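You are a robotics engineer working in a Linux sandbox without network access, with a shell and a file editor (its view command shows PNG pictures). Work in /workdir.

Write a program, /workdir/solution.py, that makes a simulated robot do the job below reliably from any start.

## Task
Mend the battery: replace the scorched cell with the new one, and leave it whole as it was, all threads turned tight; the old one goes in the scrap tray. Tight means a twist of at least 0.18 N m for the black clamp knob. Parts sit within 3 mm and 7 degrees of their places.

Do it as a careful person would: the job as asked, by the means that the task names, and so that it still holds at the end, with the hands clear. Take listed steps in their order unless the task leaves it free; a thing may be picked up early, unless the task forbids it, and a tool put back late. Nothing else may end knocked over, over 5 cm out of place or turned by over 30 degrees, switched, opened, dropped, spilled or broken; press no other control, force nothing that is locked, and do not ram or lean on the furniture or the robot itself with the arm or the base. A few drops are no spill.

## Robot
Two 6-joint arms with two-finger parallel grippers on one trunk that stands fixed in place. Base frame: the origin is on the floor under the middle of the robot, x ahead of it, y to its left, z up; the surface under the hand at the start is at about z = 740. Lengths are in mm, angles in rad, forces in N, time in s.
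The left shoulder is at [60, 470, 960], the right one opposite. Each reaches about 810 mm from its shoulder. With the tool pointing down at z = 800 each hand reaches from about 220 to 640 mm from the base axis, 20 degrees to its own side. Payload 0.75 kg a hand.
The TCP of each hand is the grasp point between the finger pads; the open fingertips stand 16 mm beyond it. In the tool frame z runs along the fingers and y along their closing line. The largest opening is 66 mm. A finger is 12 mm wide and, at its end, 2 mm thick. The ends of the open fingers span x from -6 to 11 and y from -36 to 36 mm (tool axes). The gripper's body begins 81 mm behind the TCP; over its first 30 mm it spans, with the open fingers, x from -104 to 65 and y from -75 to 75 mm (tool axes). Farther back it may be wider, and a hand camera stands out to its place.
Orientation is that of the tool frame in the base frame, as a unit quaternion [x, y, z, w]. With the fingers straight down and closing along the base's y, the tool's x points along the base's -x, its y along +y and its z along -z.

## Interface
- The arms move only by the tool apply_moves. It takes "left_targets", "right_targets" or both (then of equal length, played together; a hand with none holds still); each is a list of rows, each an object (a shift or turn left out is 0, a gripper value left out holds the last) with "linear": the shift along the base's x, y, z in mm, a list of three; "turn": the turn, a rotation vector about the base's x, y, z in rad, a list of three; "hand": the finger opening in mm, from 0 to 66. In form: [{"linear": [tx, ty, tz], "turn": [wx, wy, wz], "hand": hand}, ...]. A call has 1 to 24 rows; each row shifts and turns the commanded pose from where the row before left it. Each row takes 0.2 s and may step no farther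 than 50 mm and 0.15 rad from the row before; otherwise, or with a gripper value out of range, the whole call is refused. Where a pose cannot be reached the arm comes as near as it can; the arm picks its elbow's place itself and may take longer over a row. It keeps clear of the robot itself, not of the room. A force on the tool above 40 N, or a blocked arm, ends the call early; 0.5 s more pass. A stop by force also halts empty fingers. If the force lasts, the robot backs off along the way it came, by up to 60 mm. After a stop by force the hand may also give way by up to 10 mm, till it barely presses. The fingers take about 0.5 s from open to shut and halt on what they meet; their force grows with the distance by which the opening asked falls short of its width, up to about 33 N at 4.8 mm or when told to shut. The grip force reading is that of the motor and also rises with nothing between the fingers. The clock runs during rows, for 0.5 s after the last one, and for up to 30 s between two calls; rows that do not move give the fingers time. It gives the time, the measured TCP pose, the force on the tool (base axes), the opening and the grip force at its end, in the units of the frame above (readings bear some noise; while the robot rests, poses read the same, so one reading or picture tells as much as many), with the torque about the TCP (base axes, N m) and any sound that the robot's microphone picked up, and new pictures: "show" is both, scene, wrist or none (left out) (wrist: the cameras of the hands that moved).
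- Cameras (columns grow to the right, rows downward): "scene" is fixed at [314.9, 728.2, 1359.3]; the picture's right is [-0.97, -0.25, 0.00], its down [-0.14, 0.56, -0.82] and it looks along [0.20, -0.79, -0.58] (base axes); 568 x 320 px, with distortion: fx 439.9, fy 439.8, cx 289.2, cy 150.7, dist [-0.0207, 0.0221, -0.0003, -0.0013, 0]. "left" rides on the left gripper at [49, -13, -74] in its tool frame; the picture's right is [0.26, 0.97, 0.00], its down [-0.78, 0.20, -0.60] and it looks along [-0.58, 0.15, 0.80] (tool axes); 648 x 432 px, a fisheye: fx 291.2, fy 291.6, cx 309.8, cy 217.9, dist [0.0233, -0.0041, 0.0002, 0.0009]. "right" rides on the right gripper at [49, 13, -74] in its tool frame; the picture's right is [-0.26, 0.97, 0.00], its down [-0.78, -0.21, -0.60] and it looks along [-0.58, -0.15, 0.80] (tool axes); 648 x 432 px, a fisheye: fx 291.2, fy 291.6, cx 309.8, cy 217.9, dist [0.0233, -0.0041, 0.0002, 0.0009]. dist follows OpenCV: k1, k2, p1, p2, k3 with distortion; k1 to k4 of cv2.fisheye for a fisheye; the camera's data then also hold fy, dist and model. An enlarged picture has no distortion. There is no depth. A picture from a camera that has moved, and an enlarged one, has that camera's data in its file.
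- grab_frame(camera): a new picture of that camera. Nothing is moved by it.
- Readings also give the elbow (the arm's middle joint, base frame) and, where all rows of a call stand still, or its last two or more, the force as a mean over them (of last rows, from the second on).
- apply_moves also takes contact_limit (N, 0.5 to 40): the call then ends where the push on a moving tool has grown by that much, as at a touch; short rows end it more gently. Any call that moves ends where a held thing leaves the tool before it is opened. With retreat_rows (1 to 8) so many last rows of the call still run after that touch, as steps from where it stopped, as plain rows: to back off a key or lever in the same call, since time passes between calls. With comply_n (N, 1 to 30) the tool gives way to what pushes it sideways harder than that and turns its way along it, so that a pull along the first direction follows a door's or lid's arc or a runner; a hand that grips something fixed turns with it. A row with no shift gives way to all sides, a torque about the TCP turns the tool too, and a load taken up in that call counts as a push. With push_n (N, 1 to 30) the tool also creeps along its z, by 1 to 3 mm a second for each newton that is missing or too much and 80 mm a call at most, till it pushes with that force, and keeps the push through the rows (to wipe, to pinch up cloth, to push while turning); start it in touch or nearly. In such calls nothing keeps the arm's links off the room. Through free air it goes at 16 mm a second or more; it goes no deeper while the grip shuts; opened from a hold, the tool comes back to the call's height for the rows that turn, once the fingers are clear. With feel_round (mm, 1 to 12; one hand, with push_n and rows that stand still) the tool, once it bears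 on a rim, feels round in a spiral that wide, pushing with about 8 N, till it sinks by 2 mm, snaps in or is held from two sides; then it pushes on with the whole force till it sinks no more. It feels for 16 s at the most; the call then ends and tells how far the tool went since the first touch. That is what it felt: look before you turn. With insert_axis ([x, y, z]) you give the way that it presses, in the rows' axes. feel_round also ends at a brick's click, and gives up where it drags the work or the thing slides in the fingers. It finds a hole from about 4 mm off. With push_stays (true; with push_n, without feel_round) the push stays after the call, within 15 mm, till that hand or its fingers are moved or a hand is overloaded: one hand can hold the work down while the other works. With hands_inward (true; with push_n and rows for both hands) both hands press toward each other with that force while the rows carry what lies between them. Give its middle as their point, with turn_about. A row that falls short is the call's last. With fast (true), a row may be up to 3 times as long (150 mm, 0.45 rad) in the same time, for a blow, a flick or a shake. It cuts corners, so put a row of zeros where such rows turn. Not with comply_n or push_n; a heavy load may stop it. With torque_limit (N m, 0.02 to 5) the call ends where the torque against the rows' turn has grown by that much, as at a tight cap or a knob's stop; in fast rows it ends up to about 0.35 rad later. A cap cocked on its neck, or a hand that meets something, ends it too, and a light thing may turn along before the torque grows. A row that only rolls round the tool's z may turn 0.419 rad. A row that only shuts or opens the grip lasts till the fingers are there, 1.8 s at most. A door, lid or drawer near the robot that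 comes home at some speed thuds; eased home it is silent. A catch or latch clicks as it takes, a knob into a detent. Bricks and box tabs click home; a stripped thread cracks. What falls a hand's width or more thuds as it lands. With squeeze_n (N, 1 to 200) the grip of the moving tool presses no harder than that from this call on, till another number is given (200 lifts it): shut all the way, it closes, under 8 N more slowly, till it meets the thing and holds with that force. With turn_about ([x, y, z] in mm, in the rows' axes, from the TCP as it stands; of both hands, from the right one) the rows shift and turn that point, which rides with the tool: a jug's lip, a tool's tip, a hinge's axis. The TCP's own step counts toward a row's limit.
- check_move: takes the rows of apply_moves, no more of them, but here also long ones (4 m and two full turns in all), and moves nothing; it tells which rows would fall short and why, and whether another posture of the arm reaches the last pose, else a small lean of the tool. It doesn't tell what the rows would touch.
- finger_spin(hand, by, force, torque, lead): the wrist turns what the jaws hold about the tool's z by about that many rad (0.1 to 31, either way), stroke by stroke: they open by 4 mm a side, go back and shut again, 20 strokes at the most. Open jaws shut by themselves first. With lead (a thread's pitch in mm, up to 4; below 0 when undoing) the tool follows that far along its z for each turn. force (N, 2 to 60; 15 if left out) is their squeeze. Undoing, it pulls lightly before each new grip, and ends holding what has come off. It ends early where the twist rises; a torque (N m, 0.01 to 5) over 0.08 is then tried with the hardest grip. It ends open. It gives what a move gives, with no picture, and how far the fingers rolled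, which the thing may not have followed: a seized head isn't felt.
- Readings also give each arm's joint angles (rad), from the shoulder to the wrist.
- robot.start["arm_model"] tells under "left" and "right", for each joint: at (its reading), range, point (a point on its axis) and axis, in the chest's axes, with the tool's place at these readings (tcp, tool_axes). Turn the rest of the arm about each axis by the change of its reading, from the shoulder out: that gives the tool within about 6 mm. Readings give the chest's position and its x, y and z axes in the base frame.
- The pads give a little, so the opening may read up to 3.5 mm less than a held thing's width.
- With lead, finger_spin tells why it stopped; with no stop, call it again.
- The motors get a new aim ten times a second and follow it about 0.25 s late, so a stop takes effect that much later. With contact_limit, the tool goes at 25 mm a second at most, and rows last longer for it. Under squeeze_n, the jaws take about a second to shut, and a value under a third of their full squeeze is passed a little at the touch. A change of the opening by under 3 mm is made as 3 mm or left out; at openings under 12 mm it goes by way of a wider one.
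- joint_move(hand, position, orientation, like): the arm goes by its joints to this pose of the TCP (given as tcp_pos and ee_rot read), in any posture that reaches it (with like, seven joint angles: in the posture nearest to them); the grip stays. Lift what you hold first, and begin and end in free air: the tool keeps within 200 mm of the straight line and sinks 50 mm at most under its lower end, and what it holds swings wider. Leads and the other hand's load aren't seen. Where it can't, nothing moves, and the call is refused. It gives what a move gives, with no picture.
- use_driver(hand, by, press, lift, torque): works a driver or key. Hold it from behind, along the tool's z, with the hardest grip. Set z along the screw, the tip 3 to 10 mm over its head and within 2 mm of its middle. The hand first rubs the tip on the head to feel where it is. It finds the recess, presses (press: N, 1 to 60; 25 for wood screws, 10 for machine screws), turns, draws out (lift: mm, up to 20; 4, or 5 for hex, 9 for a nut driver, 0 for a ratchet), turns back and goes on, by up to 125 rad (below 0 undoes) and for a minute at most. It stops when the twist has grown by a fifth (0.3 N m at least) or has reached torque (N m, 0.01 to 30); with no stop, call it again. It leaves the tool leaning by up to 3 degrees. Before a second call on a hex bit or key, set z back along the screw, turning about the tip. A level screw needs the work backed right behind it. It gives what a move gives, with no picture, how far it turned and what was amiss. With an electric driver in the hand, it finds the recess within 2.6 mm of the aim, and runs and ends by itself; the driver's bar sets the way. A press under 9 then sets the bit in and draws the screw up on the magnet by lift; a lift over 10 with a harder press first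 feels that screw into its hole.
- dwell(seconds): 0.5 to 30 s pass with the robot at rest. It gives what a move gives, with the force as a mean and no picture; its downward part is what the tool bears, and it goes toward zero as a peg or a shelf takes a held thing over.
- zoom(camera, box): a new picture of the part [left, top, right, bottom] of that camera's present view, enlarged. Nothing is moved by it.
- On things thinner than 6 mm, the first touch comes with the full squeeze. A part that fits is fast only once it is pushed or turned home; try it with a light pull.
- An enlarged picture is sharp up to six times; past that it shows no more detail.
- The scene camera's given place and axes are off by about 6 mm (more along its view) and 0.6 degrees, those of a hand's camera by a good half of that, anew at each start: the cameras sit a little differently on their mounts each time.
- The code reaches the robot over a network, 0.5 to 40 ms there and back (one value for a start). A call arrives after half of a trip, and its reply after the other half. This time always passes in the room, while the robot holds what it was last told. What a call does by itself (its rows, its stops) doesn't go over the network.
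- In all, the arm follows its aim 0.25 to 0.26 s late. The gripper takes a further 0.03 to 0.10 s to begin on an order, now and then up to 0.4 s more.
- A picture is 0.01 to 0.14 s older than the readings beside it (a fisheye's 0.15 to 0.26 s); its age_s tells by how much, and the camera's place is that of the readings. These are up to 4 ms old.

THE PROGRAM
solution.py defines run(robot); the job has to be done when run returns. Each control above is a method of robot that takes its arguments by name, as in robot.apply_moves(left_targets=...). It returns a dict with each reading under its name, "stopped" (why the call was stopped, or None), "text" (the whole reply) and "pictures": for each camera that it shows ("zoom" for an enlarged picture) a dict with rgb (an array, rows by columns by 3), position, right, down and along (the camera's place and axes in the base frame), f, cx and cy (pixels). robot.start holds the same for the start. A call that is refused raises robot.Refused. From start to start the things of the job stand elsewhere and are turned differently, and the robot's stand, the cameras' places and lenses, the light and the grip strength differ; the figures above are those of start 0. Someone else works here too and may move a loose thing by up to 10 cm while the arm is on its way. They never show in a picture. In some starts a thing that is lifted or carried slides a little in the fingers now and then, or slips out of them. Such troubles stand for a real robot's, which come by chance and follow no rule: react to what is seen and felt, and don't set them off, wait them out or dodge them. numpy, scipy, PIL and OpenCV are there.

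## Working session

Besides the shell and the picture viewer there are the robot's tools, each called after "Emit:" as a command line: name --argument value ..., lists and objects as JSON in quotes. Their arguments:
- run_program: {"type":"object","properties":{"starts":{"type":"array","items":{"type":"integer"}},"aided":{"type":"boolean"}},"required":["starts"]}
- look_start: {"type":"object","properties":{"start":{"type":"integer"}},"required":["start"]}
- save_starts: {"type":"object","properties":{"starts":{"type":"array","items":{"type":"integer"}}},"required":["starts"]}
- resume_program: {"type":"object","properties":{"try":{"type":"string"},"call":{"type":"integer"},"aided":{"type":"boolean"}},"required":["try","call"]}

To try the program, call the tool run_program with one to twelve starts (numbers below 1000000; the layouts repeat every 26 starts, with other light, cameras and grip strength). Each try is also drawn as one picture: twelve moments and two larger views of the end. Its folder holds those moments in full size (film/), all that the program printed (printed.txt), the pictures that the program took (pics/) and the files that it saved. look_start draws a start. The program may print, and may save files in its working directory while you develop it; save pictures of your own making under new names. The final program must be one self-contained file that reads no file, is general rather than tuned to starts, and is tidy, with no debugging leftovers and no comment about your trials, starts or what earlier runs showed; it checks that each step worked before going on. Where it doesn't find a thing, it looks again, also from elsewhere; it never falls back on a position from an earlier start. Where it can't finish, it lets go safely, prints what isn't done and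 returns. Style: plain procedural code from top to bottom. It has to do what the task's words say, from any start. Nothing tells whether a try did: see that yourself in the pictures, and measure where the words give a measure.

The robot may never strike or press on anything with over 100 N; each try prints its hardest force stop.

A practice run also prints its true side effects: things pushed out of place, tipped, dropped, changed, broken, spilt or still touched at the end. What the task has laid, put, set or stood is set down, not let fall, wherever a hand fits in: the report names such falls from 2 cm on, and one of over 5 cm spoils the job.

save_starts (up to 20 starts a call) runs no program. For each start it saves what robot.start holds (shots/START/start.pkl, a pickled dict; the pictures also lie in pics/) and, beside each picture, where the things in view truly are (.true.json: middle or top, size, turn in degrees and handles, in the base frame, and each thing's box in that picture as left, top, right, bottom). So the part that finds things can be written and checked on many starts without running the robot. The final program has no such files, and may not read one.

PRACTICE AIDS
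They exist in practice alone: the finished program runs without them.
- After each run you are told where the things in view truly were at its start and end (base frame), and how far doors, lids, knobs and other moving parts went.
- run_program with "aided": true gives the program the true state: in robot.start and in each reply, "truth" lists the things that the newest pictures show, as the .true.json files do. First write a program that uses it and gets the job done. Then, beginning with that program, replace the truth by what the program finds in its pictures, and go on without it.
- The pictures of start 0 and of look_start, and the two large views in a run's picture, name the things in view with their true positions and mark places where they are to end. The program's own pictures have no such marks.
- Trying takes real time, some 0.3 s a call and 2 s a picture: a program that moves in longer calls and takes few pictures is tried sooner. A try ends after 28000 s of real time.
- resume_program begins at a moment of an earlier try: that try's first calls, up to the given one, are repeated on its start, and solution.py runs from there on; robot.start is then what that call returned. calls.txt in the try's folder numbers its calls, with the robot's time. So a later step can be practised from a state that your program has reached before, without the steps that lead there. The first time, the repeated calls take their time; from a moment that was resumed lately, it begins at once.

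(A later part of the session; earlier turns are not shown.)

```bash
cd /workdir; cat dev/p0_head.py dev/p1_geom.py dev/p3_arm.py
```

```text
"""Mends the battery: knob off, lid off, scorched cell to the scrap tray, new cell in, lid on, knob tight.

Lengths are in mm. Poses are 4 x 4 matrices in the base frame.
The arms' readings are corrected by fitting the parts' shapes to the pictures of the hand cameras.
"""
import time
from itertools import product
from operator import itemgetter

import cv2
import numpy as np
from numpy.linalg import inv, norm
from scipy.optimize import least_squares, minimize
from scipy.spatial.transform import Rotation as Rot

HANDS = ("left", "right")
TABLE = 740.0
UP = np.array([0, 0, 1.0])

# A shape is a list of (kind, x, y, half sizes or radius, foot, top). Rings and lines are edges without a body.
CASE_TOP, CELL_SEAT, LID_SEAT, KNOB_SEAT, ROD_TOP = 29.5, 10.0, 70.0, 84.0, 95.0
SOCKETS = [(-14, -14), (-14, 14), (14, -14), (14, 14)]
CASE = [("box", 0, 0, (38.1, 58.1), 0.3, 5.6), ("box", 0, 0, (35, 35), 5.6, 18), ("box", 0, 0, (28, 28), 18, CASE_TOP),
        ("rod", 0, 0, 3, CASE_TOP, ROD_TOP)]
CELL = [("rod", 0, 0, 9.15, 0.4, 63.3), ("ring", 0, 0, 7.05, 64.2, 64.2), ("ring", 0, 0, 3.8, 64.9, 64.9)]
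LID = [("box", 0, 0, (28, 28), 0, 14)]
KNOB = [("rod", 0, 0, 14, 5.4, 14.8), ("rod", 0, 0, 7.85, 0, 4)]
TRAY = [("box", 0, 0, (60, 45), 0, 28)]
TRAY_FLOOR = 4.0
CELLS = ["old cell", "second cell", "third cell", "fourth cell"]
# The things to handle: shape, height of the TCP over the foot when gripped, width, and opening to come with.
PARTS = {"knob": (KNOB, 22, 28, 39), "lid": (LID, 20, 56, 66), "old cell": (CELL, 54, 18, 30),
         "new cell": (CELL, 54, 18, 30), "tray": (TRAY, None, None, None),
         **{name: (CELL, None, None, None) for name in CELLS[1:]}}
# Edges that only one end of a thing has (the knob's collar, the lid's contacts, the cell's button), and the share
# of them that has to be seen.
MARKS = {"knob": ([("ring", 0, 0, 7.75, 0, 0)], 0.68), "lid": ([("ring", x, y, 4, 5, 5) for x, y in SOCKETS], 0.5),
         "new cell": (CELL[2:], 0.33)}
# The length of the knob's thread, the wrist's turn in one stroke (rad), and the twist that is tight (N m).
THREAD, STROKE, TIGHT = 6.0, 4.5, 0.18

# The middles of the squares of the table's map.
SQUARE = 5
MAP = np.stack(np.meshgrid(np.arange(120, 900, SQUARE), np.arange(-600, 700, SQUARE), [TABLE], indexing="ij"), -1)[:, :, 0]

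# Half the dead band that friction gives each joint (rad).
BAND = np.array([5.5, 15, 8.2, 3, 1.5, 6]) / 1000
# Parts of a hand camera's picture to enlarge.
CLOSE, WIDE = [165, 20, 455, 310], [95, 0, 525, 400]

STATE, ARMS, THINGS = {}, {}, {}


# ---------------------------------------------------------------- frames

def frame(R=np.eye(3), p=(0, 0, 0)):
    T = np.eye(4)
    T[:3, :3], T[:3, 3] = R, p
    return T


def shift(x, y, z):
    return frame(p=(x, y, z))


def turn(axis, degrees):
    return frame(Rot.from_euler(axis, degrees, degrees=True).as_matrix())


def carry(T, points):
    return np.asarray(points, float) @ T[:3, :3].T + T[:3, 3]


def rotvec(T):
    return Rot.from_matrix(T[:3, :3]).as_rotvec()


def nudged(T, move, spin=(0, 0, 0)):
    """T shifted, and turned about its own origin, both in the outer frame's axes."""
    return frame(Rot.from_rotvec(spin).as_matrix() @ T[:3, :3], T[:3, 3] + move)


def above(T, height):
    return nudged(T, height * UP)


def between(A, B):
    """The shift and the turn that take pose A to pose B."""
    return B[:3, 3] - A[:3, 3], rotvec(B[:3, :3] @ A[:3, :3].T)


def unit(v):
    return v / np.maximum(norm(v, axis=-1, keepdims=True), 1e-9)


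def wrap(degrees, period=360):
    return (degrees + period / 2) % period - period / 2


def heading(v):
    return np.degrees(np.arctan2(v[1], v[0]))


def ahead(degrees):
    return np.array([np.cos(np.radians(degrees)), np.sin(np.radians(degrees)), 0])


def swing(a, b):
    """The shortest turn that takes direction a to direction b."""
    cross = np.cross(a, b)
    return unit(cross) * np.arctan2(norm(cross), np.dot(a, b))


def lean(T):
    return np.degrees(np.arccos(np.clip(T[2, 2], -1, 1)))


# ---------------------------------------------------------------- moving the arms

def act(control, **arguments):
    reply = getattr(STATE["robot"], control)(**arguments)
    if "left_tcp_pos" in reply:
        STATE["now"] = reply
    return reply


def other_hand(hand):
    return HANDS[hand == "left"]


def side_of(hand):
    return 1 if hand == "left" else -1


def opening(hand):
    return STATE["now"][hand + "_width"]


def joints(hand):
    return np.array(STATE["now"][hand + "_joint angles"])


def read_pose(hand):
    now = STATE["now"]
    return frame(Rot.from_quat(now[hand + "_ee_rot"]).as_matrix(), now[hand + "_tcp_pos"])


def outward(hand, T):
    return heading(T[:3, 3] - ARMS[hand]["shoulder"])


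def posture(hand, T):
    """The axes of the arm's six joints, and a point on each, when its tool is at a pose."""
    shoulder, (upper, fore, last) = ARMS[hand]["shoulder"], ARMS[hand]["links"]
    wrist = T[:3, 3] - last * T[:3, 2]
    far, yaw = norm(wrist - shoulder), heading(wrist - shoulder)
    slope = np.arcsin((wrist - shoulder)[2] / far)
    slope -= np.arccos(np.clip((fore ** 2 + far ** 2 - upper ** 2) / (2 * fore * far), -1, 1))
    forearm, side = ahead(yaw) * np.cos(slope) + UP * np.sin(slope), ahead(yaw + 90)
    axes = [UP, side, side, forearm, unit(np.cross(forearm, T[:3, 2])), T[:3, 2]]
    return np.array(axes), np.array([shoulder, shoulder, wrist - fore * forearm, wrist, wrist, wrist])


def bent(hand, T, angles):
    """Where the tool gets from a pose when the joints turn by these angles."""
    axes, pivots = posture(hand, T)
    for R, pivot in zip(Rot.from_rotvec(axes * angles[:, None]).as_matrix()[::-1], pivots[::-1]):
        T = frame(R, pivot - R @ pivot) @ T
    return T


def true_pose(hand, reading):
    arm = ARMS[hand]
    return nudged(arm["base"] @ bent(hand, reading, arm["offsets"]), *arm["error"])


def reading_for(hand, true):
    arm = ARMS[hand]
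    return bent(hand, inv(arm["base"]) @ nudged(true, *-arm["error"]), -arm["offsets"])


def correct(hand, true):
    """Notes the small error that the joints' offsets leave at this place."""
    arm = ARMS[hand]
    arm["error"] = np.array(between(arm["base"] @ bent(hand, read_pose(hand), arm["offsets"]), true))


def tool(hand):
    return true_pose(hand, read_pose(hand))


def tip(hand):
    """The pose of what the hand holds, or of the empty tool. Goals are given for this pose."""
    return tool(hand) @ ARMS[hand]["grip"]


def pointing(yaw, tilt=0):
    """The tool pointing down and, by tilt, toward yaw; its fingers close level."""
    return turn("z", yaw) @ turn("y", 180 - tilt)


def camera_pose(pic):
    return frame(Rot.from_matrix(np.c_[pic["right"], pic["down"], pic["along"]]).as_matrix(), pic["position"])


def set_up_arm(hand):
    start = STATE["robot"].start
    model, pic = start["arm_model"][hand], start["pictures"][hand]
    points = np.array([*model["point"][1::2], model["tcp"]]) + start["chest position"]
    ARMS[hand] = {"shoulder": points[0], "links": norm(np.diff(points, axis=0), axis=1),
                  "lens": (pic["f"], [pic["cx"], pic["cy"]], np.array(np.shape(pic["rgb"])[1::-1])),
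                  "mount": inv(read_pose(hand)) @ camera_pose(pic), "calibrated": 0.0,
                  "sightings": [], "base": np.eye(4), "offsets": np.zeros(6), "error": np.zeros((2, 3)),
                  "command": read_pose(hand), "sure": False, "slack": np.zeros(6),
                  "holds": None, "grip": np.eye(4), "parked": True}


def jacobian(hand, point=None):
    axes, pivots = posture(hand, read_pose(hand))
    return np.c_[np.cross(axes, (read_pose(hand)[:3, 3] if point is None else point) - pivots), axes].T


def lead(hand):
    """How far each joint's command is ahead of the joint."""
    return np.linalg.solve(jacobian(hand), np.concatenate(between(read_pose(hand), ARMS[hand]["command"])))


def force(hand):
    return np.array(STATE["now"][hand + "_wrist_force"])


def follow_slack(hand, rows, gained):
    """Keeps track of where each joint stands in its dead band, from the last rows and the lead that they gained.

    The friction in the force reading tells the same for the shoulder and the elbow.
    """
    arm, asked = ARMS[hand], np.linalg.solve(jacobian(hand), rows.sum(0))
    slack = np.clip(arm["slack"] + gained, -BAND, BAND)
    slack += np.clip((asked - gained) * np.sign(asked) / 0.004, 0, 1) * (np.sign(asked) * BAND - slack)
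    wrist = carry(read_pose(hand), (0, 0, -arm["links"][2]))
    felt = (force(hand) @ jacobian(hand, wrist)[:3])[1:3] * -13e-6 + [0.0047, 0.0022]
    slack[1:3] += (0.57 if rows[:, 3:].any() else 0.19) * (felt - slack[1:3])
    slack[0] = lead(hand)[0]
    arm["slack"] = np.clip(slack, -BAND, BAND)


def check_grip(hand):
    """If the fingers have lost what they held, notes that it is somewhere below them."""
    name = ARMS[hand]["holds"]
    if name and opening(hand) < THINGS[name]["width"] - 6:
        THINGS[name]["pose"] = shift(*tip(hand)[:2, 3], TABLE)
        ARMS[hand].update(holds=None, grip=np.eye(4))
        raise RuntimeError(f"the {name} has slipped out of the fingers")


def play_rows(hand, steps, width=None, **options):
    """Runs rows of shift and turn and keeps track of the commanded pose. A stop that wasn't asked for is an error."""
    arm, steps = ARMS[hand], np.array(steps, float)
    steps[:, :3] = np.diff(steps[:, :3].cumsum(0).round(1), axis=0, prepend=0)
    for first in range(0, len(steps), 24):
        part, before = steps[first:first + 24], lead(hand)
        rows = [{"linear": step[:3].round(1).tolist(), "turn": step[3:].tolist()} for step in part]
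        if width is not None:
            rows[0]["hand"] = float(width)
        stopped = act("apply_moves", **{hand + "_targets": rows}, **options)["stopped"]
        if stopped:
            arm.update(command=read_pose(hand), sure=False, slack=np.zeros(6))
            check_grip(hand)
            if "torque_limit" in options:
                return stopped
            raise RuntimeError(f"the {hand} arm was stopped: {stopped}")
        for step in part:
            arm["command"] = nudged(arm["command"], step[:3], step[3:])
        follow_slack(hand, part[-6:], lead(hand) - before)
        check_grip(hand)
    return None


def command_anew(hand):
    """After a stop, sets the commanded pose outright, so that it is known exactly again."""
    T = ARMS[hand]["command"]
    if not ARMS[hand]["sure"]:
        act("joint_move", hand=hand, position=T[:3, 3].tolist(), like=joints(hand).tolist(),
            orientation=Rot.from_matrix(T[:3, :3]).as_quat().tolist())
        ARMS[hand]["sure"] = True


def split(step, pace):
    """A shift and turn cut into rows no longer than pace."""
    count = int(np.ceil(max(norm(step[:3]) / pace, norm(step[3:]) / min(pace / 200, 0.14), 1e-6)))
    return [step / count] * count


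def best_shift(hand, move, loose):
    """The commanded shift that moves the tip as asked, through the joints' dead bands. Height counts less."""
    J, to_joints = jacobian(hand, tip(hand)[:3, 3])[:3], inv(jacobian(hand))[:, :3]
    grid = carry(turn("z", outward(hand, tip(hand))), list(product(range(-6, 7), range(-6, 7), range(-16, 17, 2))))
    best = move
    for spacing in (1.2, 0.4, 0.13, 0.04):
        shifts = best + spacing * grid
        ahead_by = ARMS[hand]["slack"] + shifts @ to_joints.T
        miss = (ahead_by - np.clip(ahead_by, -BAND, BAND)) @ J.T - move
        best = shifts[np.argmin(((miss / [0.15, 0.15, loose]) ** 2).sum(1) + 0.25 * norm(shifts - move, axis=1))]
    return best


def steer(hand, goal, turning=False, loose=0.7, pace=3):
    """One short, straight move. Rows that turn make the wrist tremble, so fine moves only shift."""
    arm, J = ARMS[hand], jacobian(hand)
    if turning:
        want = np.concatenate(between(tool(hand), goal @ inv(arm["grip"])))
        change = np.linalg.solve(J, want)
        take_up = (np.sign(change) * BAND - arm["slack"]) * np.clip(np.abs(change) / 0.004, 0, 1)
        rows = split(J @ take_up, 8) + split(want, pace)
    else:
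        rows = split(np.r_[best_shift(hand, between(tip(hand), goal)[0], loose), 0, 0, 0], pace)
    play_rows(hand, rows + [np.zeros(6)])


def is_at(hand, goal, within, loose, degrees):
    move, spin = between(tip(hand), goal)
    return norm(move[:2]) < within and abs(move[2]) < loose and np.degrees(norm(spin)) < degrees


def go_exactly(hand, goal, within=0.5, loose=1.5, degrees=1.0):
    """Steers until the tip rests at a nearby pose: within so many mm sideways, loose mm in height, and degrees.

    It doesn't push on against what it comes down on.
    """
    goal = within_reach(hand, goal)
    for count in range(16):
        ease = 1 + max(count - 5, 0) / 8
        if is_at(hand, goal, within * ease, loose * ease, degrees * ease * (1.3 if count else 1)):
            return
        move, spin = between(tip(hand), goal)
        if force(hand)[2] > 9 and move[2] < 0:
            if norm(move) < 4:
                return
            raise RuntimeError(f"the {hand} hand meets something")
        far = norm(move[:2]) > 6 or move[2] > 6
        steer(hand, goal, far or np.degrees(norm(spin)) > degrees * ease * (1.3 if count else 0.8), loose / 2,
              np.clip(norm(move) / 4, 3, 10))
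    raise RuntimeError(f"the {hand} hand doesn't come to rest where it should")


def stretch(hand, T):
    """By how many mm a tool pose is beyond the arm's reach."""
    arm, T = ARMS[hand], reading_for(hand, T)
    return norm(T[:3, 3] - arm["links"][2] * T[:3, 2] + 10 * UP - arm["shoulder"]) - arm["links"][:2].sum() + 7


def within_reach(hand, goal):
    """A goal for the tip, leaned about the tip as far as the arm needs to reach it."""
    axis = ahead(outward(hand, goal) - 90)
    for _ in range(12):
        goal = nudged(goal, 0, axis * np.clip(stretch(hand, goal @ inv(ARMS[hand]["grip"])), 0, 30) / 250)
    return goal


def blend(hand, A, B, share):
    """A tool pose between two others. It turns the way round that the wrist allows, and doesn't lean back meanwhile."""
    yaws = [outward(hand, T) + wrap(heading(T[:3, 1]) - 90 - outward(hand, T)) for T in (A, B)]
    first, last = [turn("z", -yaw) @ frame(T[:3, :3]) for yaw, T in zip(yaws, (A, B))]
    T = nudged(first, 0, share * between(first, last)[1])
    back = np.degrees(np.arcsin(min(T[0, 2], 0))) * min(np.ptp(yaws) / 90, 1) * np.sin(np.pi * share)
    T = turn("z", yaws[0] + share * (yaws[1] - yaws[0])) @ turn("y", back) @ T
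    return frame(T[:3, :3], A[:3, 3] + share * (B[:3, 3] - A[:3, 3]))


def path_through(hand, poses, pace):
    path = [poses[0]]
    for A, B in zip(poses, poses[1:]):
        count = len(split(2.1 * np.concatenate(between(A, blend(hand, A, B, 0.5))), pace))
        path += [blend(hand, A, B, (k + 1) / count) for k in range(count)]
    return path


def sweep(hand, goals, pace=25, width=None):
    """A plain move through free air, good to a centimetre. The arm's sag is allowed for."""
    arm, other = ARMS[hand], other_hand(hand)
    if not ARMS[other]["parked"]:
        park(other)
    arm["parked"] = False
    path = path_through(hand, [tool(hand)] + [within_reach(hand, T) @ inv(arm["grip"]) for T in goals], pace)
    commands = [arm["command"]]
    for T in path[1:]:
        T = reading_for(hand, T)
        out, radius = outward(hand, T), norm((T[:3, 3] - arm["shoulder"])[:2])
        commands.append(nudged(T, 0.022 * radius * UP + 3 * ahead(out), 0.026 * ahead(out - 90)))
    steps = [row for A, B in zip(commands, commands[1:]) for row in split(np.concatenate(between(A, B)), 45)]
    play_rows(hand, steps[:-1] + [steps[-1] * share for share in (0.6, 0.3, 0.1)], width)
    command_anew(hand)


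def roll(hand, angle, pace=0.41, **options):
    """Turns the last joint alone; above 0 is anticlockwise from above."""
    count = int(np.ceil(abs(angle) / pace))
    return play_rows(hand, [np.r_[0, 0, 0, -ARMS[hand]["command"][:3, 2] * angle / count]] * count, **options)


def set_fingers(hand, width, **options):
    play_rows(hand, [np.zeros(6)], width, **options)
```

```bash
cd /workdir; cat dev/p2_fit.py dev/p4_look.py dev/p5_plan.py
```

```text
# ---------------------------------------------------------------- fitting shapes to the edges in a picture

def project(pic, points):
    """Pixels of points given in the camera's frame."""
    return points[..., :2] / np.maximum(points[..., 2:], 1.0) * pic["f"] + [pic["cx"], pic["cy"]]


def rays(pic, pixels):
    flat = (np.asarray(pixels, float) - [pic["cx"], pic["cy"]]) / pic["f"]
    return np.concatenate([flat, np.ones_like(flat[..., :1])], -1)


def hidden(shape, points, eye):
    """Which points lie behind or inside the shape's solids, seen from the eye."""
    ray = eye - points
    ray[np.abs(ray) < 1e-6] = 1e-6
    out = np.zeros(len(points), bool)
    for kind, x, y, size, z0, z1 in shape:
        if kind in ("ring", "line"):
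            continue
        half = np.broadcast_to(size, 2) - 0.15
        a = (np.r_[[x, y] - half, z0 + 0.15] - points) / ray
        b = (np.r_[[x, y] + half, z1 - 0.15] - points) / ray
        enter, leave = np.minimum(a, b).max(1), np.maximum(a, b).min(1)
        if kind == "rod":
            off, flat = points[:, :2] - [x, y], ray[:, :2]
            square = (flat ** 2).sum(1)
            middle = -(off * flat).sum(1) / square
            chord = np.sqrt(np.maximum(middle ** 2 - ((off ** 2).sum(1) - half[0] ** 2) / square, 0))
            enter, leave = np.maximum(enter, middle - chord), np.minimum(leave, middle + chord)
        out |= leave > np.maximum(enter, 0)
    return out


def outline(shape, eye, step):
    """Points and tangents along those edges of a shape that show from the eye."""
    points, tangents = [], []
    for kind, x, y, size, z0, z1 in shape:
        if kind == "line":
            lines = [((x[0], y[0], z0), (x[1], y[1], z1))]
        elif kind == "box":
            corners = [(x + i * size[0], y + j * size[1]) for i, j in ((-1, -1), (1, -1), (1, 1), (-1, 1))]
            lines = [((*corners[k - 1], z), (*corners[k], z)) for k in range(4) for z in (z0, z1)]
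            lines += [((*c, z0), (*c, z1)) for c in corners]
        else:
            a = np.linspace(0, 2 * np.pi, max(12, int(2 * np.pi * size / step)), endpoint=False)
            for z in {z0, z1}:
                points.append(np.c_[x + size * np.cos(a), y + size * np.sin(a), z + 0 * a])
                tangents.append(np.c_[-np.sin(a), np.cos(a), 0 * a])
            to_eye = eye[:2] - [x, y]
            lines = []
            if kind == "rod" and norm(to_eye) > 1.05 * size:
                for side in (-1, 1):
                    c = [x, y] + size * ahead(heading(to_eye) + side * np.degrees(np.arccos(size / norm(to_eye))))[:2]
                    lines.append(((*c, z0), (*c, z1)))
        for a, b in np.array(lines, float).reshape(-1, 2, 3):
            n = int(norm(b - a) / step)
            points.append(a + (b - a) * np.linspace(0, 1, n + 2)[1:-1, None])
            tangents.append(np.tile(unit(b - a), (n, 1)))
    points, tangents = np.concatenate(points), np.concatenate(tangents)
    seen = ~hidden(shape, points, eye) & (norm(np.cross(tangents, unit(eye - points)), axis=1) > 0.2)
    return points[seen], tangents[seen]


def edge_points(pic, shape, T, step):
    """The outline's points that the picture shows, with their pixels and the normals there."""
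    points, tangents = outline(shape, inv(T)[:3, 3], step)
    pixels = project(pic, carry(T, points))
    along = unit(project(pic, carry(T, points + 0.1 * tangents)) - pixels)
    rows, cols = pic["blind"].shape
    seen = (pixels > 4).all(1) & (pixels < [cols - 5, rows - 5]).all(1)
    seen[seen] = ~pic["blind"][pixels[seen, 1].astype(int), pixels[seen, 0].astype(int)]
    return points[seen], pixels[seen], np.c_[-along[seen, 1], along[seen, 0]]


def edge_hits(pic, pixels, normals, reach):
    """Offsets along each normal of the four sharpest edges within reach, and their weights."""
    s = np.arange(-reach - 5, reach + 6.0)
    profile = 0
    for aside in (-2, -1, 0, 1, 2):
        grid = pixels[:, None] + s[None, :, None] * normals[:, None] + aside * (normals[:, ::-1] * [1, -1])[:, None]
        profile = profile + cv2.remap(pic["tone"], grid.astype(np.float32), None, cv2.INTER_LINEAR,
                                      borderMode=cv2.BORDER_REPLICATE) / 5
    slope = norm(profile[:, 2:] - profile[:, :-2], axis=2) / 2
    here, before, after = slope[:, 4:-4], slope[:, 3:-5], slope[:, 5:-3]
    sharp = here - np.minimum(slope[:, :-8], slope[:, 8:])
    sharp = np.where((here >= before) & (here > after), sharp, 0)
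    exact = s[5:-5] + 0.5 * (before - after) / np.minimum(before - 2 * here + after, -1e-6)
    best = np.argsort(-sharp, axis=1)[:, :4]
    weight = np.clip((np.take_along_axis(sharp, best, 1) - 0.7) / 2.5, 0, 1)
    return np.where(weight > 0, np.take_along_axis(exact, best, 1), 0), weight


def likely_shifts(pic, pixels, normals, reach):
    """The picture shifts, up to reach, under which an outline lies best on edges that run its way."""
    if "ridges" not in pic:
        small = cv2.resize(pic["tone"], None, fx=0.5, fy=0.5, interpolation=cv2.INTER_AREA)
        small = small - cv2.GaussianBlur(small, (0, 0), 2.5)
        gx, gy = cv2.Sobel(small, -1, 1, 0) / 8, cv2.Sobel(small, -1, 0, 1) / 8
        pic["ridges"] = []
        for a in np.arange(8) * np.pi / 8:
            across = norm(gx * np.cos(a) + gy * np.sin(a), axis=2) - 1.5 * norm(gy * np.cos(a) - gx * np.sin(a), axis=2)
            ridge = cv2.dilate(np.clip(across / 3, 0, 1).astype(np.float32), np.ones((3, 3)))
            ridge[pic["blind"][::2, ::2]] = 0.2
            pic["ridges"].append(cv2.GaussianBlur(ridge, (0, 0), 1.2))
    r = int(reach / 2) + 1
    ridges = [np.pad(ridge, r, constant_values=0.2) for ridge in pic["ridges"]]
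    ways = np.round(np.arctan2(normals[:, 1], normals[:, 0]) * 8 / np.pi).astype(int) % 8
    total = sum(ridges[k][y:y + 2 * r + 1, x:x + 2 * r + 1] for k, (x, y) in zip(ways, (pixels / 2).astype(int)))
    ys, xs = np.nonzero((total == cv2.dilate(total, np.ones((5, 5)))) & (total > 0.8 * total.max()))
    order = np.argsort(-total[ys, xs])[:3]
    return 2.0 * (np.c_[xs, ys][order] - r)


def pose_step(pic, T, points, normals, miss, weights, guess, doubt):
    """One least-squares step that moves the points' pixels by miss along the normals, held back by the guess."""
    stiff = 1 / np.r_[[doubt[0]] * 3, np.radians([doubt[1], doubt[1], doubt[2]])] ** 2
    seen = carry(T, points)
    grad = np.c_[normals, -(normals * seen[:, :2]).sum(1) / seen[:, 2]] * pic["f"] / seen[:, 2:] @ T[:3, :3]
    J = np.c_[grad, np.cross(points, grad)]
    back = inv(T) @ guess
    change = np.linalg.solve(J.T * weights @ J + np.diag(stiff),
                             J.T * weights @ miss + stiff * np.r_[back[:3, 3], rotvec(back)])
    return T @ frame(Rot.from_rotvec(change[3:]).as_matrix(), change[:3])


def settle(pic, shape, T, guess, doubt, step):
    """Pulls a pose onto the nearest edges. Gives the pose and the share of the outline that lies on edges."""
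    share = 0.0
    for reach, widths in ((12, (6, 5, 4)), (8, (3.5, 3, 2.5, 2)), (5, (1.6, 1.3, 1, 0.8))):
        points, pixels, normals = edge_points(pic, shape, T, step)
        if len(points) < 20:
            return T, 0.0
        offsets, weights = edge_hits(pic, pixels, normals, reach)
        every = np.arange(len(points))
        for width in widths:
            miss = offsets - ((project(pic, carry(T, points)) - pixels) * normals).sum(1)[:, None]
            pull = weights / (1 + (miss / width) ** 2) ** 2
            pick = pull.argmax(1)
            miss = miss[every, pick]
            T = pose_step(pic, T, points, normals, miss, pull[every, pick] / (1.5 + width / 2) ** 2, guess, doubt)
        share = np.mean(np.minimum(2 * weights[every, pick], 1) / (1 + (miss / 1.5) ** 4))
    return T, share


def fit(pic, shape, guess, reach, doubt):
    """A shape's pose in the camera's frame, and how well it fits.

    reach is how far to search (mm); doubt is that of the guess: place (mm), lean and turn (degrees).
    The upper and the lower half of the outline are also sought apart, which finds a lean.
    """
    scale = pic["f"] / max(guess[2, 3], 50)
    step = max(4 / scale, 0.8)
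    points, pixels, normals = edge_points(pic, shape, guess, step)
    if len(points) < 20:
        return guess, 0.0
    moves = [(m, m) for m in [np.zeros(2), *likely_shifts(pic, pixels, normals, reach * scale)]]
    upper = points[:, 2] > (points[:, 2].min() + points[:, 2].max()) / 2
    if np.ptp(points[:, 2]) > 35 and min(upper.sum(), (~upper).sum()) > 15:
        moves += product(*[likely_shifts(pic, pixels[half], normals[half], reach * scale) for half in (upper, ~upper)])
    best, best_merit = (guess, 0.0), -1.0
    twice, axes = np.repeat(points, 2, 0), np.tile(np.eye(2), (len(points), 1))
    for high, low in moves:
        T, aim = guess, pixels + np.where(upper[:, None], high, low)
        for _ in range(2):
            miss = (aim - project(pic, carry(T, points))).ravel()
            T = pose_step(pic, T, twice, axes, miss, np.full(len(miss), 1 / len(points)), guess, doubt)
        T, share = settle(pic, shape, T, guess, doubt, step)
        off = inv(guess) @ T
        surprise = np.r_[off[:3, 3] / doubt[0], np.degrees(rotvec(off)) / [doubt[1], doubt[1], doubt[2]]]
        merit = share - 0.003 * (surprise ** 2).sum()
        if merit > best_merit:
            best, best_merit = (T, share), merit
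    return best


def best_fit(pic, shape, guesses, reach, doubt):
    return max((fit(pic, shape, guess, reach, doubt) for guess in guesses), key=lambda pair: pair[1])


# ---------------------------------------------------------------- looking

def finger_section(width, side, z):
    """The corners of a finger's cross-section at z in the tool's frame: near inner, far inner, near outer, far outer."""
    back = 16 - z
    return [(x, side * (width / 2 + y), z) for y in (0.105 * back, 1.37 + 0.467 * back)
            for x in (8.32 + 0.185 * back, -1.52 - 0.361 * back)]


def finger_edges(width):
    edges = []
    for side in (-1, 1):
        tip, root = finger_section(width, side, 16), finger_section(width, side, -6)
        for a, b in ((tip[0], tip[1]), (tip[0], tip[1]), (tip[1], root[1]), (tip[2], root[2])):
            edges.append(("line", (a[0], b[0]), (a[1], b[1]), 0, a[2], b[2]))
    return edges


def corners(shape):
    """Points whose hull is the shape's."""
    points = []
    for kind, x, y, size, z0, z1 in shape:
        if kind == "box":
            points += product((x - size[0], x + size[0]), (y - size[1], y + size[1]), (z0, z1))
        elif kind == "rod":
            points += [ahead(a) * size + (x, y, z) for a in range(0, 360, 24) for z in (z0, z1)]
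    return np.array(points, float)


def shade(pic, points, grow=0):
    """The pixels that the hull of these points covers."""
    mask = np.zeros(pic["rgb"].shape[:2], np.uint8)
    seen = carry(inv(pic["pose"]), points)
    if seen[:, 2].max() > 5:
        hull = cv2.convexHull(np.clip(project(pic, seen), -20000, 20000).round().astype(np.int32))
        cv2.fillConvexPoly(mask, hull, 1)
        if grow:
            cv2.polylines(mask, [hull], True, 1, 2 * int(grow))
    return mask > 0


def snap(hand, box=CLOSE):
    """An enlarged picture of a hand's camera, with the camera's true pose and the part that the gripper hides."""
    time.sleep(0.35)
    pic = dict(act("zoom", camera=hand, box=box)["pictures"]["zoom"])
    pic["rgb"] = np.asarray(pic["rgb"])
    pic["tone"] = cv2.GaussianBlur((255 * ((pic["rgb"] + 8.0) / 263) ** 0.6).astype(np.float32), (0, 0), 0.8)
    pic["hand"], pic["pose"] = hand, tool(hand) @ ARMS[hand]["mount"]
    width = opening(hand)
    pic["fingers"] = shade(pic, carry(tool(hand), list(product((-120, 0), (-90, 90), (-75, -66)))))
    for side in (-1, 1):
        finger = finger_section(width, side, 16) + finger_section(width, side, -70)
        knuckle = list(product((0, 27), (side * (width / 2 + 6), side * 110), (-38, -66)))
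        pic["fingers"] |= shade(pic, carry(tool(hand), finger), 6) | shade(pic, carry(tool(hand), knuckle), 6)
    pic["blind"] = pic["fingers"]
    return pic


def calibrate(hand):
    """Finds where the camera sits on the gripper from how it sees the open fingers."""
    arm = ARMS[hand]
    if arm["calibrated"] < 0.92:
        pic = snap(hand)
        pic["blind"] = np.zeros_like(pic["blind"])
        guesses = [shift(0, 0, depth) @ inv(arm["mount"]) for depth in range(-12, 13, 4)]
        T, share = best_fit(pic, finger_edges(opening(hand)), guesses, 13, (6, 0.15, 0.15))
        if share > max(0.78, arm["calibrated"]):
            arm.update(mount=inv(T), calibrated=share)


def moved(shape, x, y, z):
    return [(kind, a + x, b + y, size, z0 + z, z1 + z) for kind, a, b, size, z0, z1 in shape]


def at(x, y, z, yaw=0):
    """A pose on the battery."""
    return STATE["battery"] @ shift(x, y, z) @ turn("z", yaw)


def seat(name, x, y, z):
    THINGS[name].update(seat=(x, y, z), pose=at(x, y, z))


def battery_shape():
    shape = CASE + [("ring", x, y, 9.5, CASE_TOP, CASE_TOP) for x, y in SOCKETS]
    for thing in THINGS.values():
        if thing["seat"]:
            shape += moved(thing["shape"], *thing["seat"])
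    return shape


def look(hand, box=CLOSE):
    """A picture in which what the hand holds is masked. In a close one it is measured first, as it may have slid."""
    arm, pic = ARMS[hand], snap(hand, box)
    if arm["holds"]:
        shape = THINGS[arm["holds"]]["shape"]
        if box is CLOSE:
            guess, doubt = inv(arm["mount"]) @ arm["grip"], np.array([2, 1.5, 1.5 if shape == LID else 0.01])
            T, share = fit(pic, shape, guess, 6, doubt)
            if share < 0.7:
                far, far_share = fit(pic, shape, guess, 14, 4 * doubt)
                T, share = (far, far_share) if far_share > share + 0.1 else (T, share)
            if share > 0.5:
                arm["grip"] = arm["mount"] @ T
        pic["blind"] = pic["blind"] | shade(pic, carry(tip(hand), corners(shape)), 6)
    return pic


def sight_battery(hand, reach=8, doubt=(3, 0.7, 0.7)):
    """Corrects the arm's readings by a picture of the battery, and gives that picture."""
    pic = look(hand)
    for wider in (1, 3):
        T, share = fit(pic, battery_shape(), inv(pic["pose"]) @ STATE["battery"], reach * wider, np.multiply(doubt, wider))
        if share > 0.5:
            pic["pose"] = STATE["battery"] @ inv(T)
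            correct(hand, pic["pose"] @ inv(ARMS[hand]["mount"]))
            return pic
    raise RuntimeError("the battery doesn't look as it should")


# ---------------------------------------------------------------- choosing postures and paths

def squares(points):
    """The rows and columns of the table's map under these points."""
    index = np.round((np.asarray(points)[..., :2] - MAP[0, 0, :2]) / SQUARE).astype(int)
    index = np.clip(index, 0, np.array(MAP.shape[:2]) - 1)
    return index[..., 0], index[..., 1]


def footprint(pose, shape, margin):
    mask = np.zeros(MAP.shape[:2], np.uint8)
    rows, cols = squares(carry(pose, corners(shape)))
    cv2.fillConvexPoly(mask, cv2.convexHull(np.c_[cols, rows].astype(np.int32)), 1)
    return cv2.distanceTransform(1 - mask, cv2.DIST_L2, 5) * SQUARE <= margin


def skyline(margin, without=()):
    """The height of what stands on each square of the table, or within margin of it."""
    size = 2 * int(margin / SQUARE) + 1
    heights = TABLE + cv2.dilate(STATE["clutter"], cv2.getStructuringElement(cv2.MORPH_ELLIPSE, (size, size)))
    solids = [(STATE["battery"], [part]) for part in CASE]
    solids += [(thing["pose"], thing["shape"]) for name, thing in THINGS.items()
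               if name not in without and thing["pose"] is not None]
    for pose, shape in solids:
        heights = np.maximum(heights, footprint(pose, shape, margin) * carry(pose, corners(shape))[:, 2].max())
    return heights


def hand_points(width):
    """Points on the fingers and on the gripper's underside, front and back, in the tool's frame."""
    points = [p for side in (-1, 1) for z in range(16, -75, -10) for p in finger_section(width, side, z)]
    points += product(range(-125, 75, 15), range(-75, 76, 15), [-72])
    return np.array(points + list(product((-115, 75), range(-75, 76, 15), range(-90, -190, -20))))


def headroom(heights, points):
    return (points[:, 2] - heights[squares(points)]).min()


def awkward(hand, T):
    """How badly a tool pose suits the arm's joints. Under 1 it can be used."""
    axes, pivots = posture(hand, T)
    bend, fore_roll, hand_roll = np.arccos(np.clip([axes[3] @ axes[5], axes[4] @ axes[2], axes[4] @ T[:3, 1]], -1, 1))
    far = norm(pivots[3] + 10 * UP - pivots[0])
    over = np.array([(far - ARMS[hand]["links"][:2].sum() + 7) / 12, (260 - far) / 30, (0.5 - bend) / 0.15,
                     (bend - 1.9) / 0.15, (fore_roll - 1.0) / 0.4, (hand_roll - 2.0) / 0.5])
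    return (np.maximum(over + 0.5, 0) ** 2).sum() / 2.25 + 0.03 * (fore_roll + hand_roll)


def crowded(T, heights, width):
    """How near the gripper comes to the things around, the table apart. Under 1 it is clear."""
    points = carry(T, hand_points(width))
    return max(25 - headroom(np.where(heights > TABLE + 1, heights, 0), points), 0) / 20


def grasp(name, tilt):
    """The tool's pose on a thing, in the thing's frame."""
    return shift(0, 0, THINGS[name]["grasp"]) @ pointing(0, tilt)


def standing(position, yaw):
    return frame(p=position) @ turn("z", yaw)


def middle(name):
    return np.mean(THINGS[name]["shape"][0][4:]) * UP


def resting(name, yaw, pitch):
    """A thing's pose when it is tipped by pitch and rests on the ground, with its middle over the origin."""
    T = turn("z", yaw) @ turn("y", pitch) @ shift(*-middle(name))
    return above(T, -lowest(name, T))


def lowest(name, pose):
    return carry(pose, corners(THINGS[name]["shape"]))[:, 2].min()


def about_middle(name, pose, T):
    """A thing's pose, turned about its middle by a turn given in its own axes."""
    return pose @ shift(*middle(name)) @ T @ shift(*-middle(name))


def levelled(name, pose, within=8):
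    """A measured pose, made exactly upright, lying or upside down if it is so within some degrees."""
    off = wrap(lean(pose), 90)
    axis = unit(np.cross(pose[2, :3], UP))
    return about_middle(name, pose, nudged(np.eye(4), 0, -np.radians(off) * axis)) if abs(off) <= within else pose


def pinch(name, tilt):
    """The tool's pose on a fallen thing, in the thing's frame: the fingertips hold it by its middle."""
    z, top = middle(name)[2], THINGS[name]["shape"][0][5]
    z = max(z, 9.5) if abs(wrap(tilt)) < 90 else min(z, top - 9)
    return shift(0, 0, z) @ pointing(0, tilt) @ shift(-3.4, 0, -11)


def righting_pinch(name, pose):
    """The pinch with which a fallen thing can be put down a quarter turn nearer to upright."""
    return pinch(name, (57 if "cell" in name else 50) - 180 * (lean(pose) > 135))


def held_tilt(hand):
    x, _, z = inv(ARMS[hand]["grip"])[:3, 2]
    return heading((-z, x))


def effort(hand, name, T, heights):
    """How hard it is to bring the tool to a pose on a thing. Under 1 it is easy."""
    clearance = carry(T, [(x, y, z) for x, z in ((-104, -81), (65, -74)) for y in (-75, 75)])[:, 2].min() - TABLE
    if clearance < 5 or abs(T[2, 1]) > (0.5 if name == "lid" else 0.2):
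        return 99.0
    return norm([awkward(hand, above(T, 30)), crowded(T, heights, THINGS[name]["open"]), 2 * T[2, 1],
                 max(14 - clearance, 0) / 5])


def easiest(hand, name, pose, hold, heights):
    """Spins a thing's pose about its axis to where a hold on it is easiest. Gives the effort and that pose."""
    spins = range(0, 360, 90) if name == "lid" else heading(pose[2]) + np.arange(0, 360, 15)
    poses = [pose @ turn("z", spin) for spin in spins]
    return min(((effort(hand, name, T @ hold, heights), T) for T in poses), key=itemgetter(0))


def plan_grasp(name, suits, usual, limit):
    """The hand, the spun pose and the hold with which to take a loose thing.

    An upright thing is taken with one of the hands and tilts that suit what comes next, a fallen one so that it can be
    righted. Where that takes more effort than the limit, any hold will do that can bring it to a better place.
    """
    pose, heights = THINGS[name]["pose"], skyline(8, [name])
    pitch = 90 * round(lean(pose) / 90)
    if pitch:
        wanted = [(0.3 * (hand != usual), hand, righting_pinch(name, pose)) for hand in HANDS]
        others = [(tilt, pinch(name, way * pitch + tilt)) for way in (1, -1) for tilt in range(-20, 41, 10)]
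    else:
        wanted = [(0, hand, grasp(name, tilt)) for hand, tilt in suits]
        others = [(tilt, grasp(name, tilt)) for tilt in range(0, 56, 5)]
    others = [(abs(tilt) / 60 + 0.3 * (hand != usual), hand, hold) for tilt, hold in others for hand in HANDS]
    for ways in (wanted, others):
        options = [(*easiest(hand, name, pose, hold, heights), extra, hand, hold) for extra, hand, hold in ways]
        cost, spun, _, hand, hold = min(options, key=lambda option: option[0] + option[2])
        if cost < limit:
            break
    if cost > 5:
        raise RuntimeError(f"the {name} is out of reach")
    return hand, spun, hold


def free_spot(hand, taker, tilt):
    """An open place near the battery where a hand can put what it holds, as upright as its hold allows.

    There the taker can take it with a tilt or, if it isn't upright yet, the same hand can right it further.
    """
    name, heights, hold = ARMS[hand]["holds"], skyline(8), inv(ARMS[hand]["grip"])
    pitch = next(pitch for pitch in (0, 90, -90, 180) if -46 < wrap(held_tilt(hand) - pitch) < 64)
    next_hold = grasp(name, tilt)
    if pitch:
        taker, tilt, next_hold = hand, 0, righting_pinch(name, turn("y", pitch))
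    room = cv2.distanceTransform(((skyline(0) <= TABLE + 1) & STATE["bare"]).astype(np.uint8), cv2.DIST_L2, 5) * SQUARE
    cost = np.maximum(85 - room, 0) / 30 + np.abs(norm(MAP - at(0, 0, 0)[:3, 3], axis=2) - 150) / 300 + 100 * (room < 45)
    for arm, best in ((hand, 470 + 2 * held_tilt(hand) * (not pitch)), (taker, 470 + 2 * tilt)):
        cost += np.maximum(np.abs(norm((MAP - ARMS[arm]["shoulder"])[..., :2], axis=2) - best) - 70, 0) ** 2 / 1500
    options = []
    for _ in range(16):
        square = np.unravel_index(cost.argmin(), cost.shape)
        for yaw in outward(hand, frame(p=MAP[square])) + np.arange(-120, 121, 30):
            pose = nudged(resting(name, yaw, pitch), MAP[square])
            efforts = np.array([effort(hand, name, pose @ hold, heights), easiest(taker, name, pose, next_hold, heights)[0]])
            options.append((cost[square] + (efforts + 2 * efforts ** 2).sum(), pose))
        cost[norm(MAP - MAP[square], axis=2) < 35] = 1000
    total, pose = min(options, key=itemgetter(0))
    if total > 50:
        raise RuntimeError(f"there is no free place for the {name}")
    return pose


def travel(hand, goal, width=None):
    """Takes the tip to a pose in free air: up as far as needed to clear all things, across, and down."""
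    arm, heights = ARMS[hand], skyline(22)
    points = hand_points(max(opening(hand), width or 0))
    if arm["holds"]:
        points = np.r_[points, carry(arm["grip"], corners(THINGS[arm["holds"]]["shape"])), [arm["grip"][:3, 3]]]
    ends = [tip(hand), goal]
    for level in TABLE + np.arange(85 if norm(between(*ends)[0][:2]) > 30 else 35, 200, 10):
        high = [above(T, max(level - T[2, 3], 0)) for T in ends]
        path = path_through(hand, [T @ inv(arm["grip"]) for T in high], 15)
        if min(headroom(heights, carry(T, points)) for T in path) > 20:
            break
    sweep(hand, high + [goal], 20 if arm["holds"] else 28, width)


def park(hand):
    """Takes a hand up and to its own side, out of the other's way."""
    pose = shift(300, 330 * side_of(hand), TABLE + 290) @ pointing(0, 10) @ ARMS[hand]["grip"]
    sweep(hand, [above(tip(hand), max(TABLE + 180 - tool(hand)[2, 3], 0)), pose], 35)
    ARMS[hand]["parked"] = True
```

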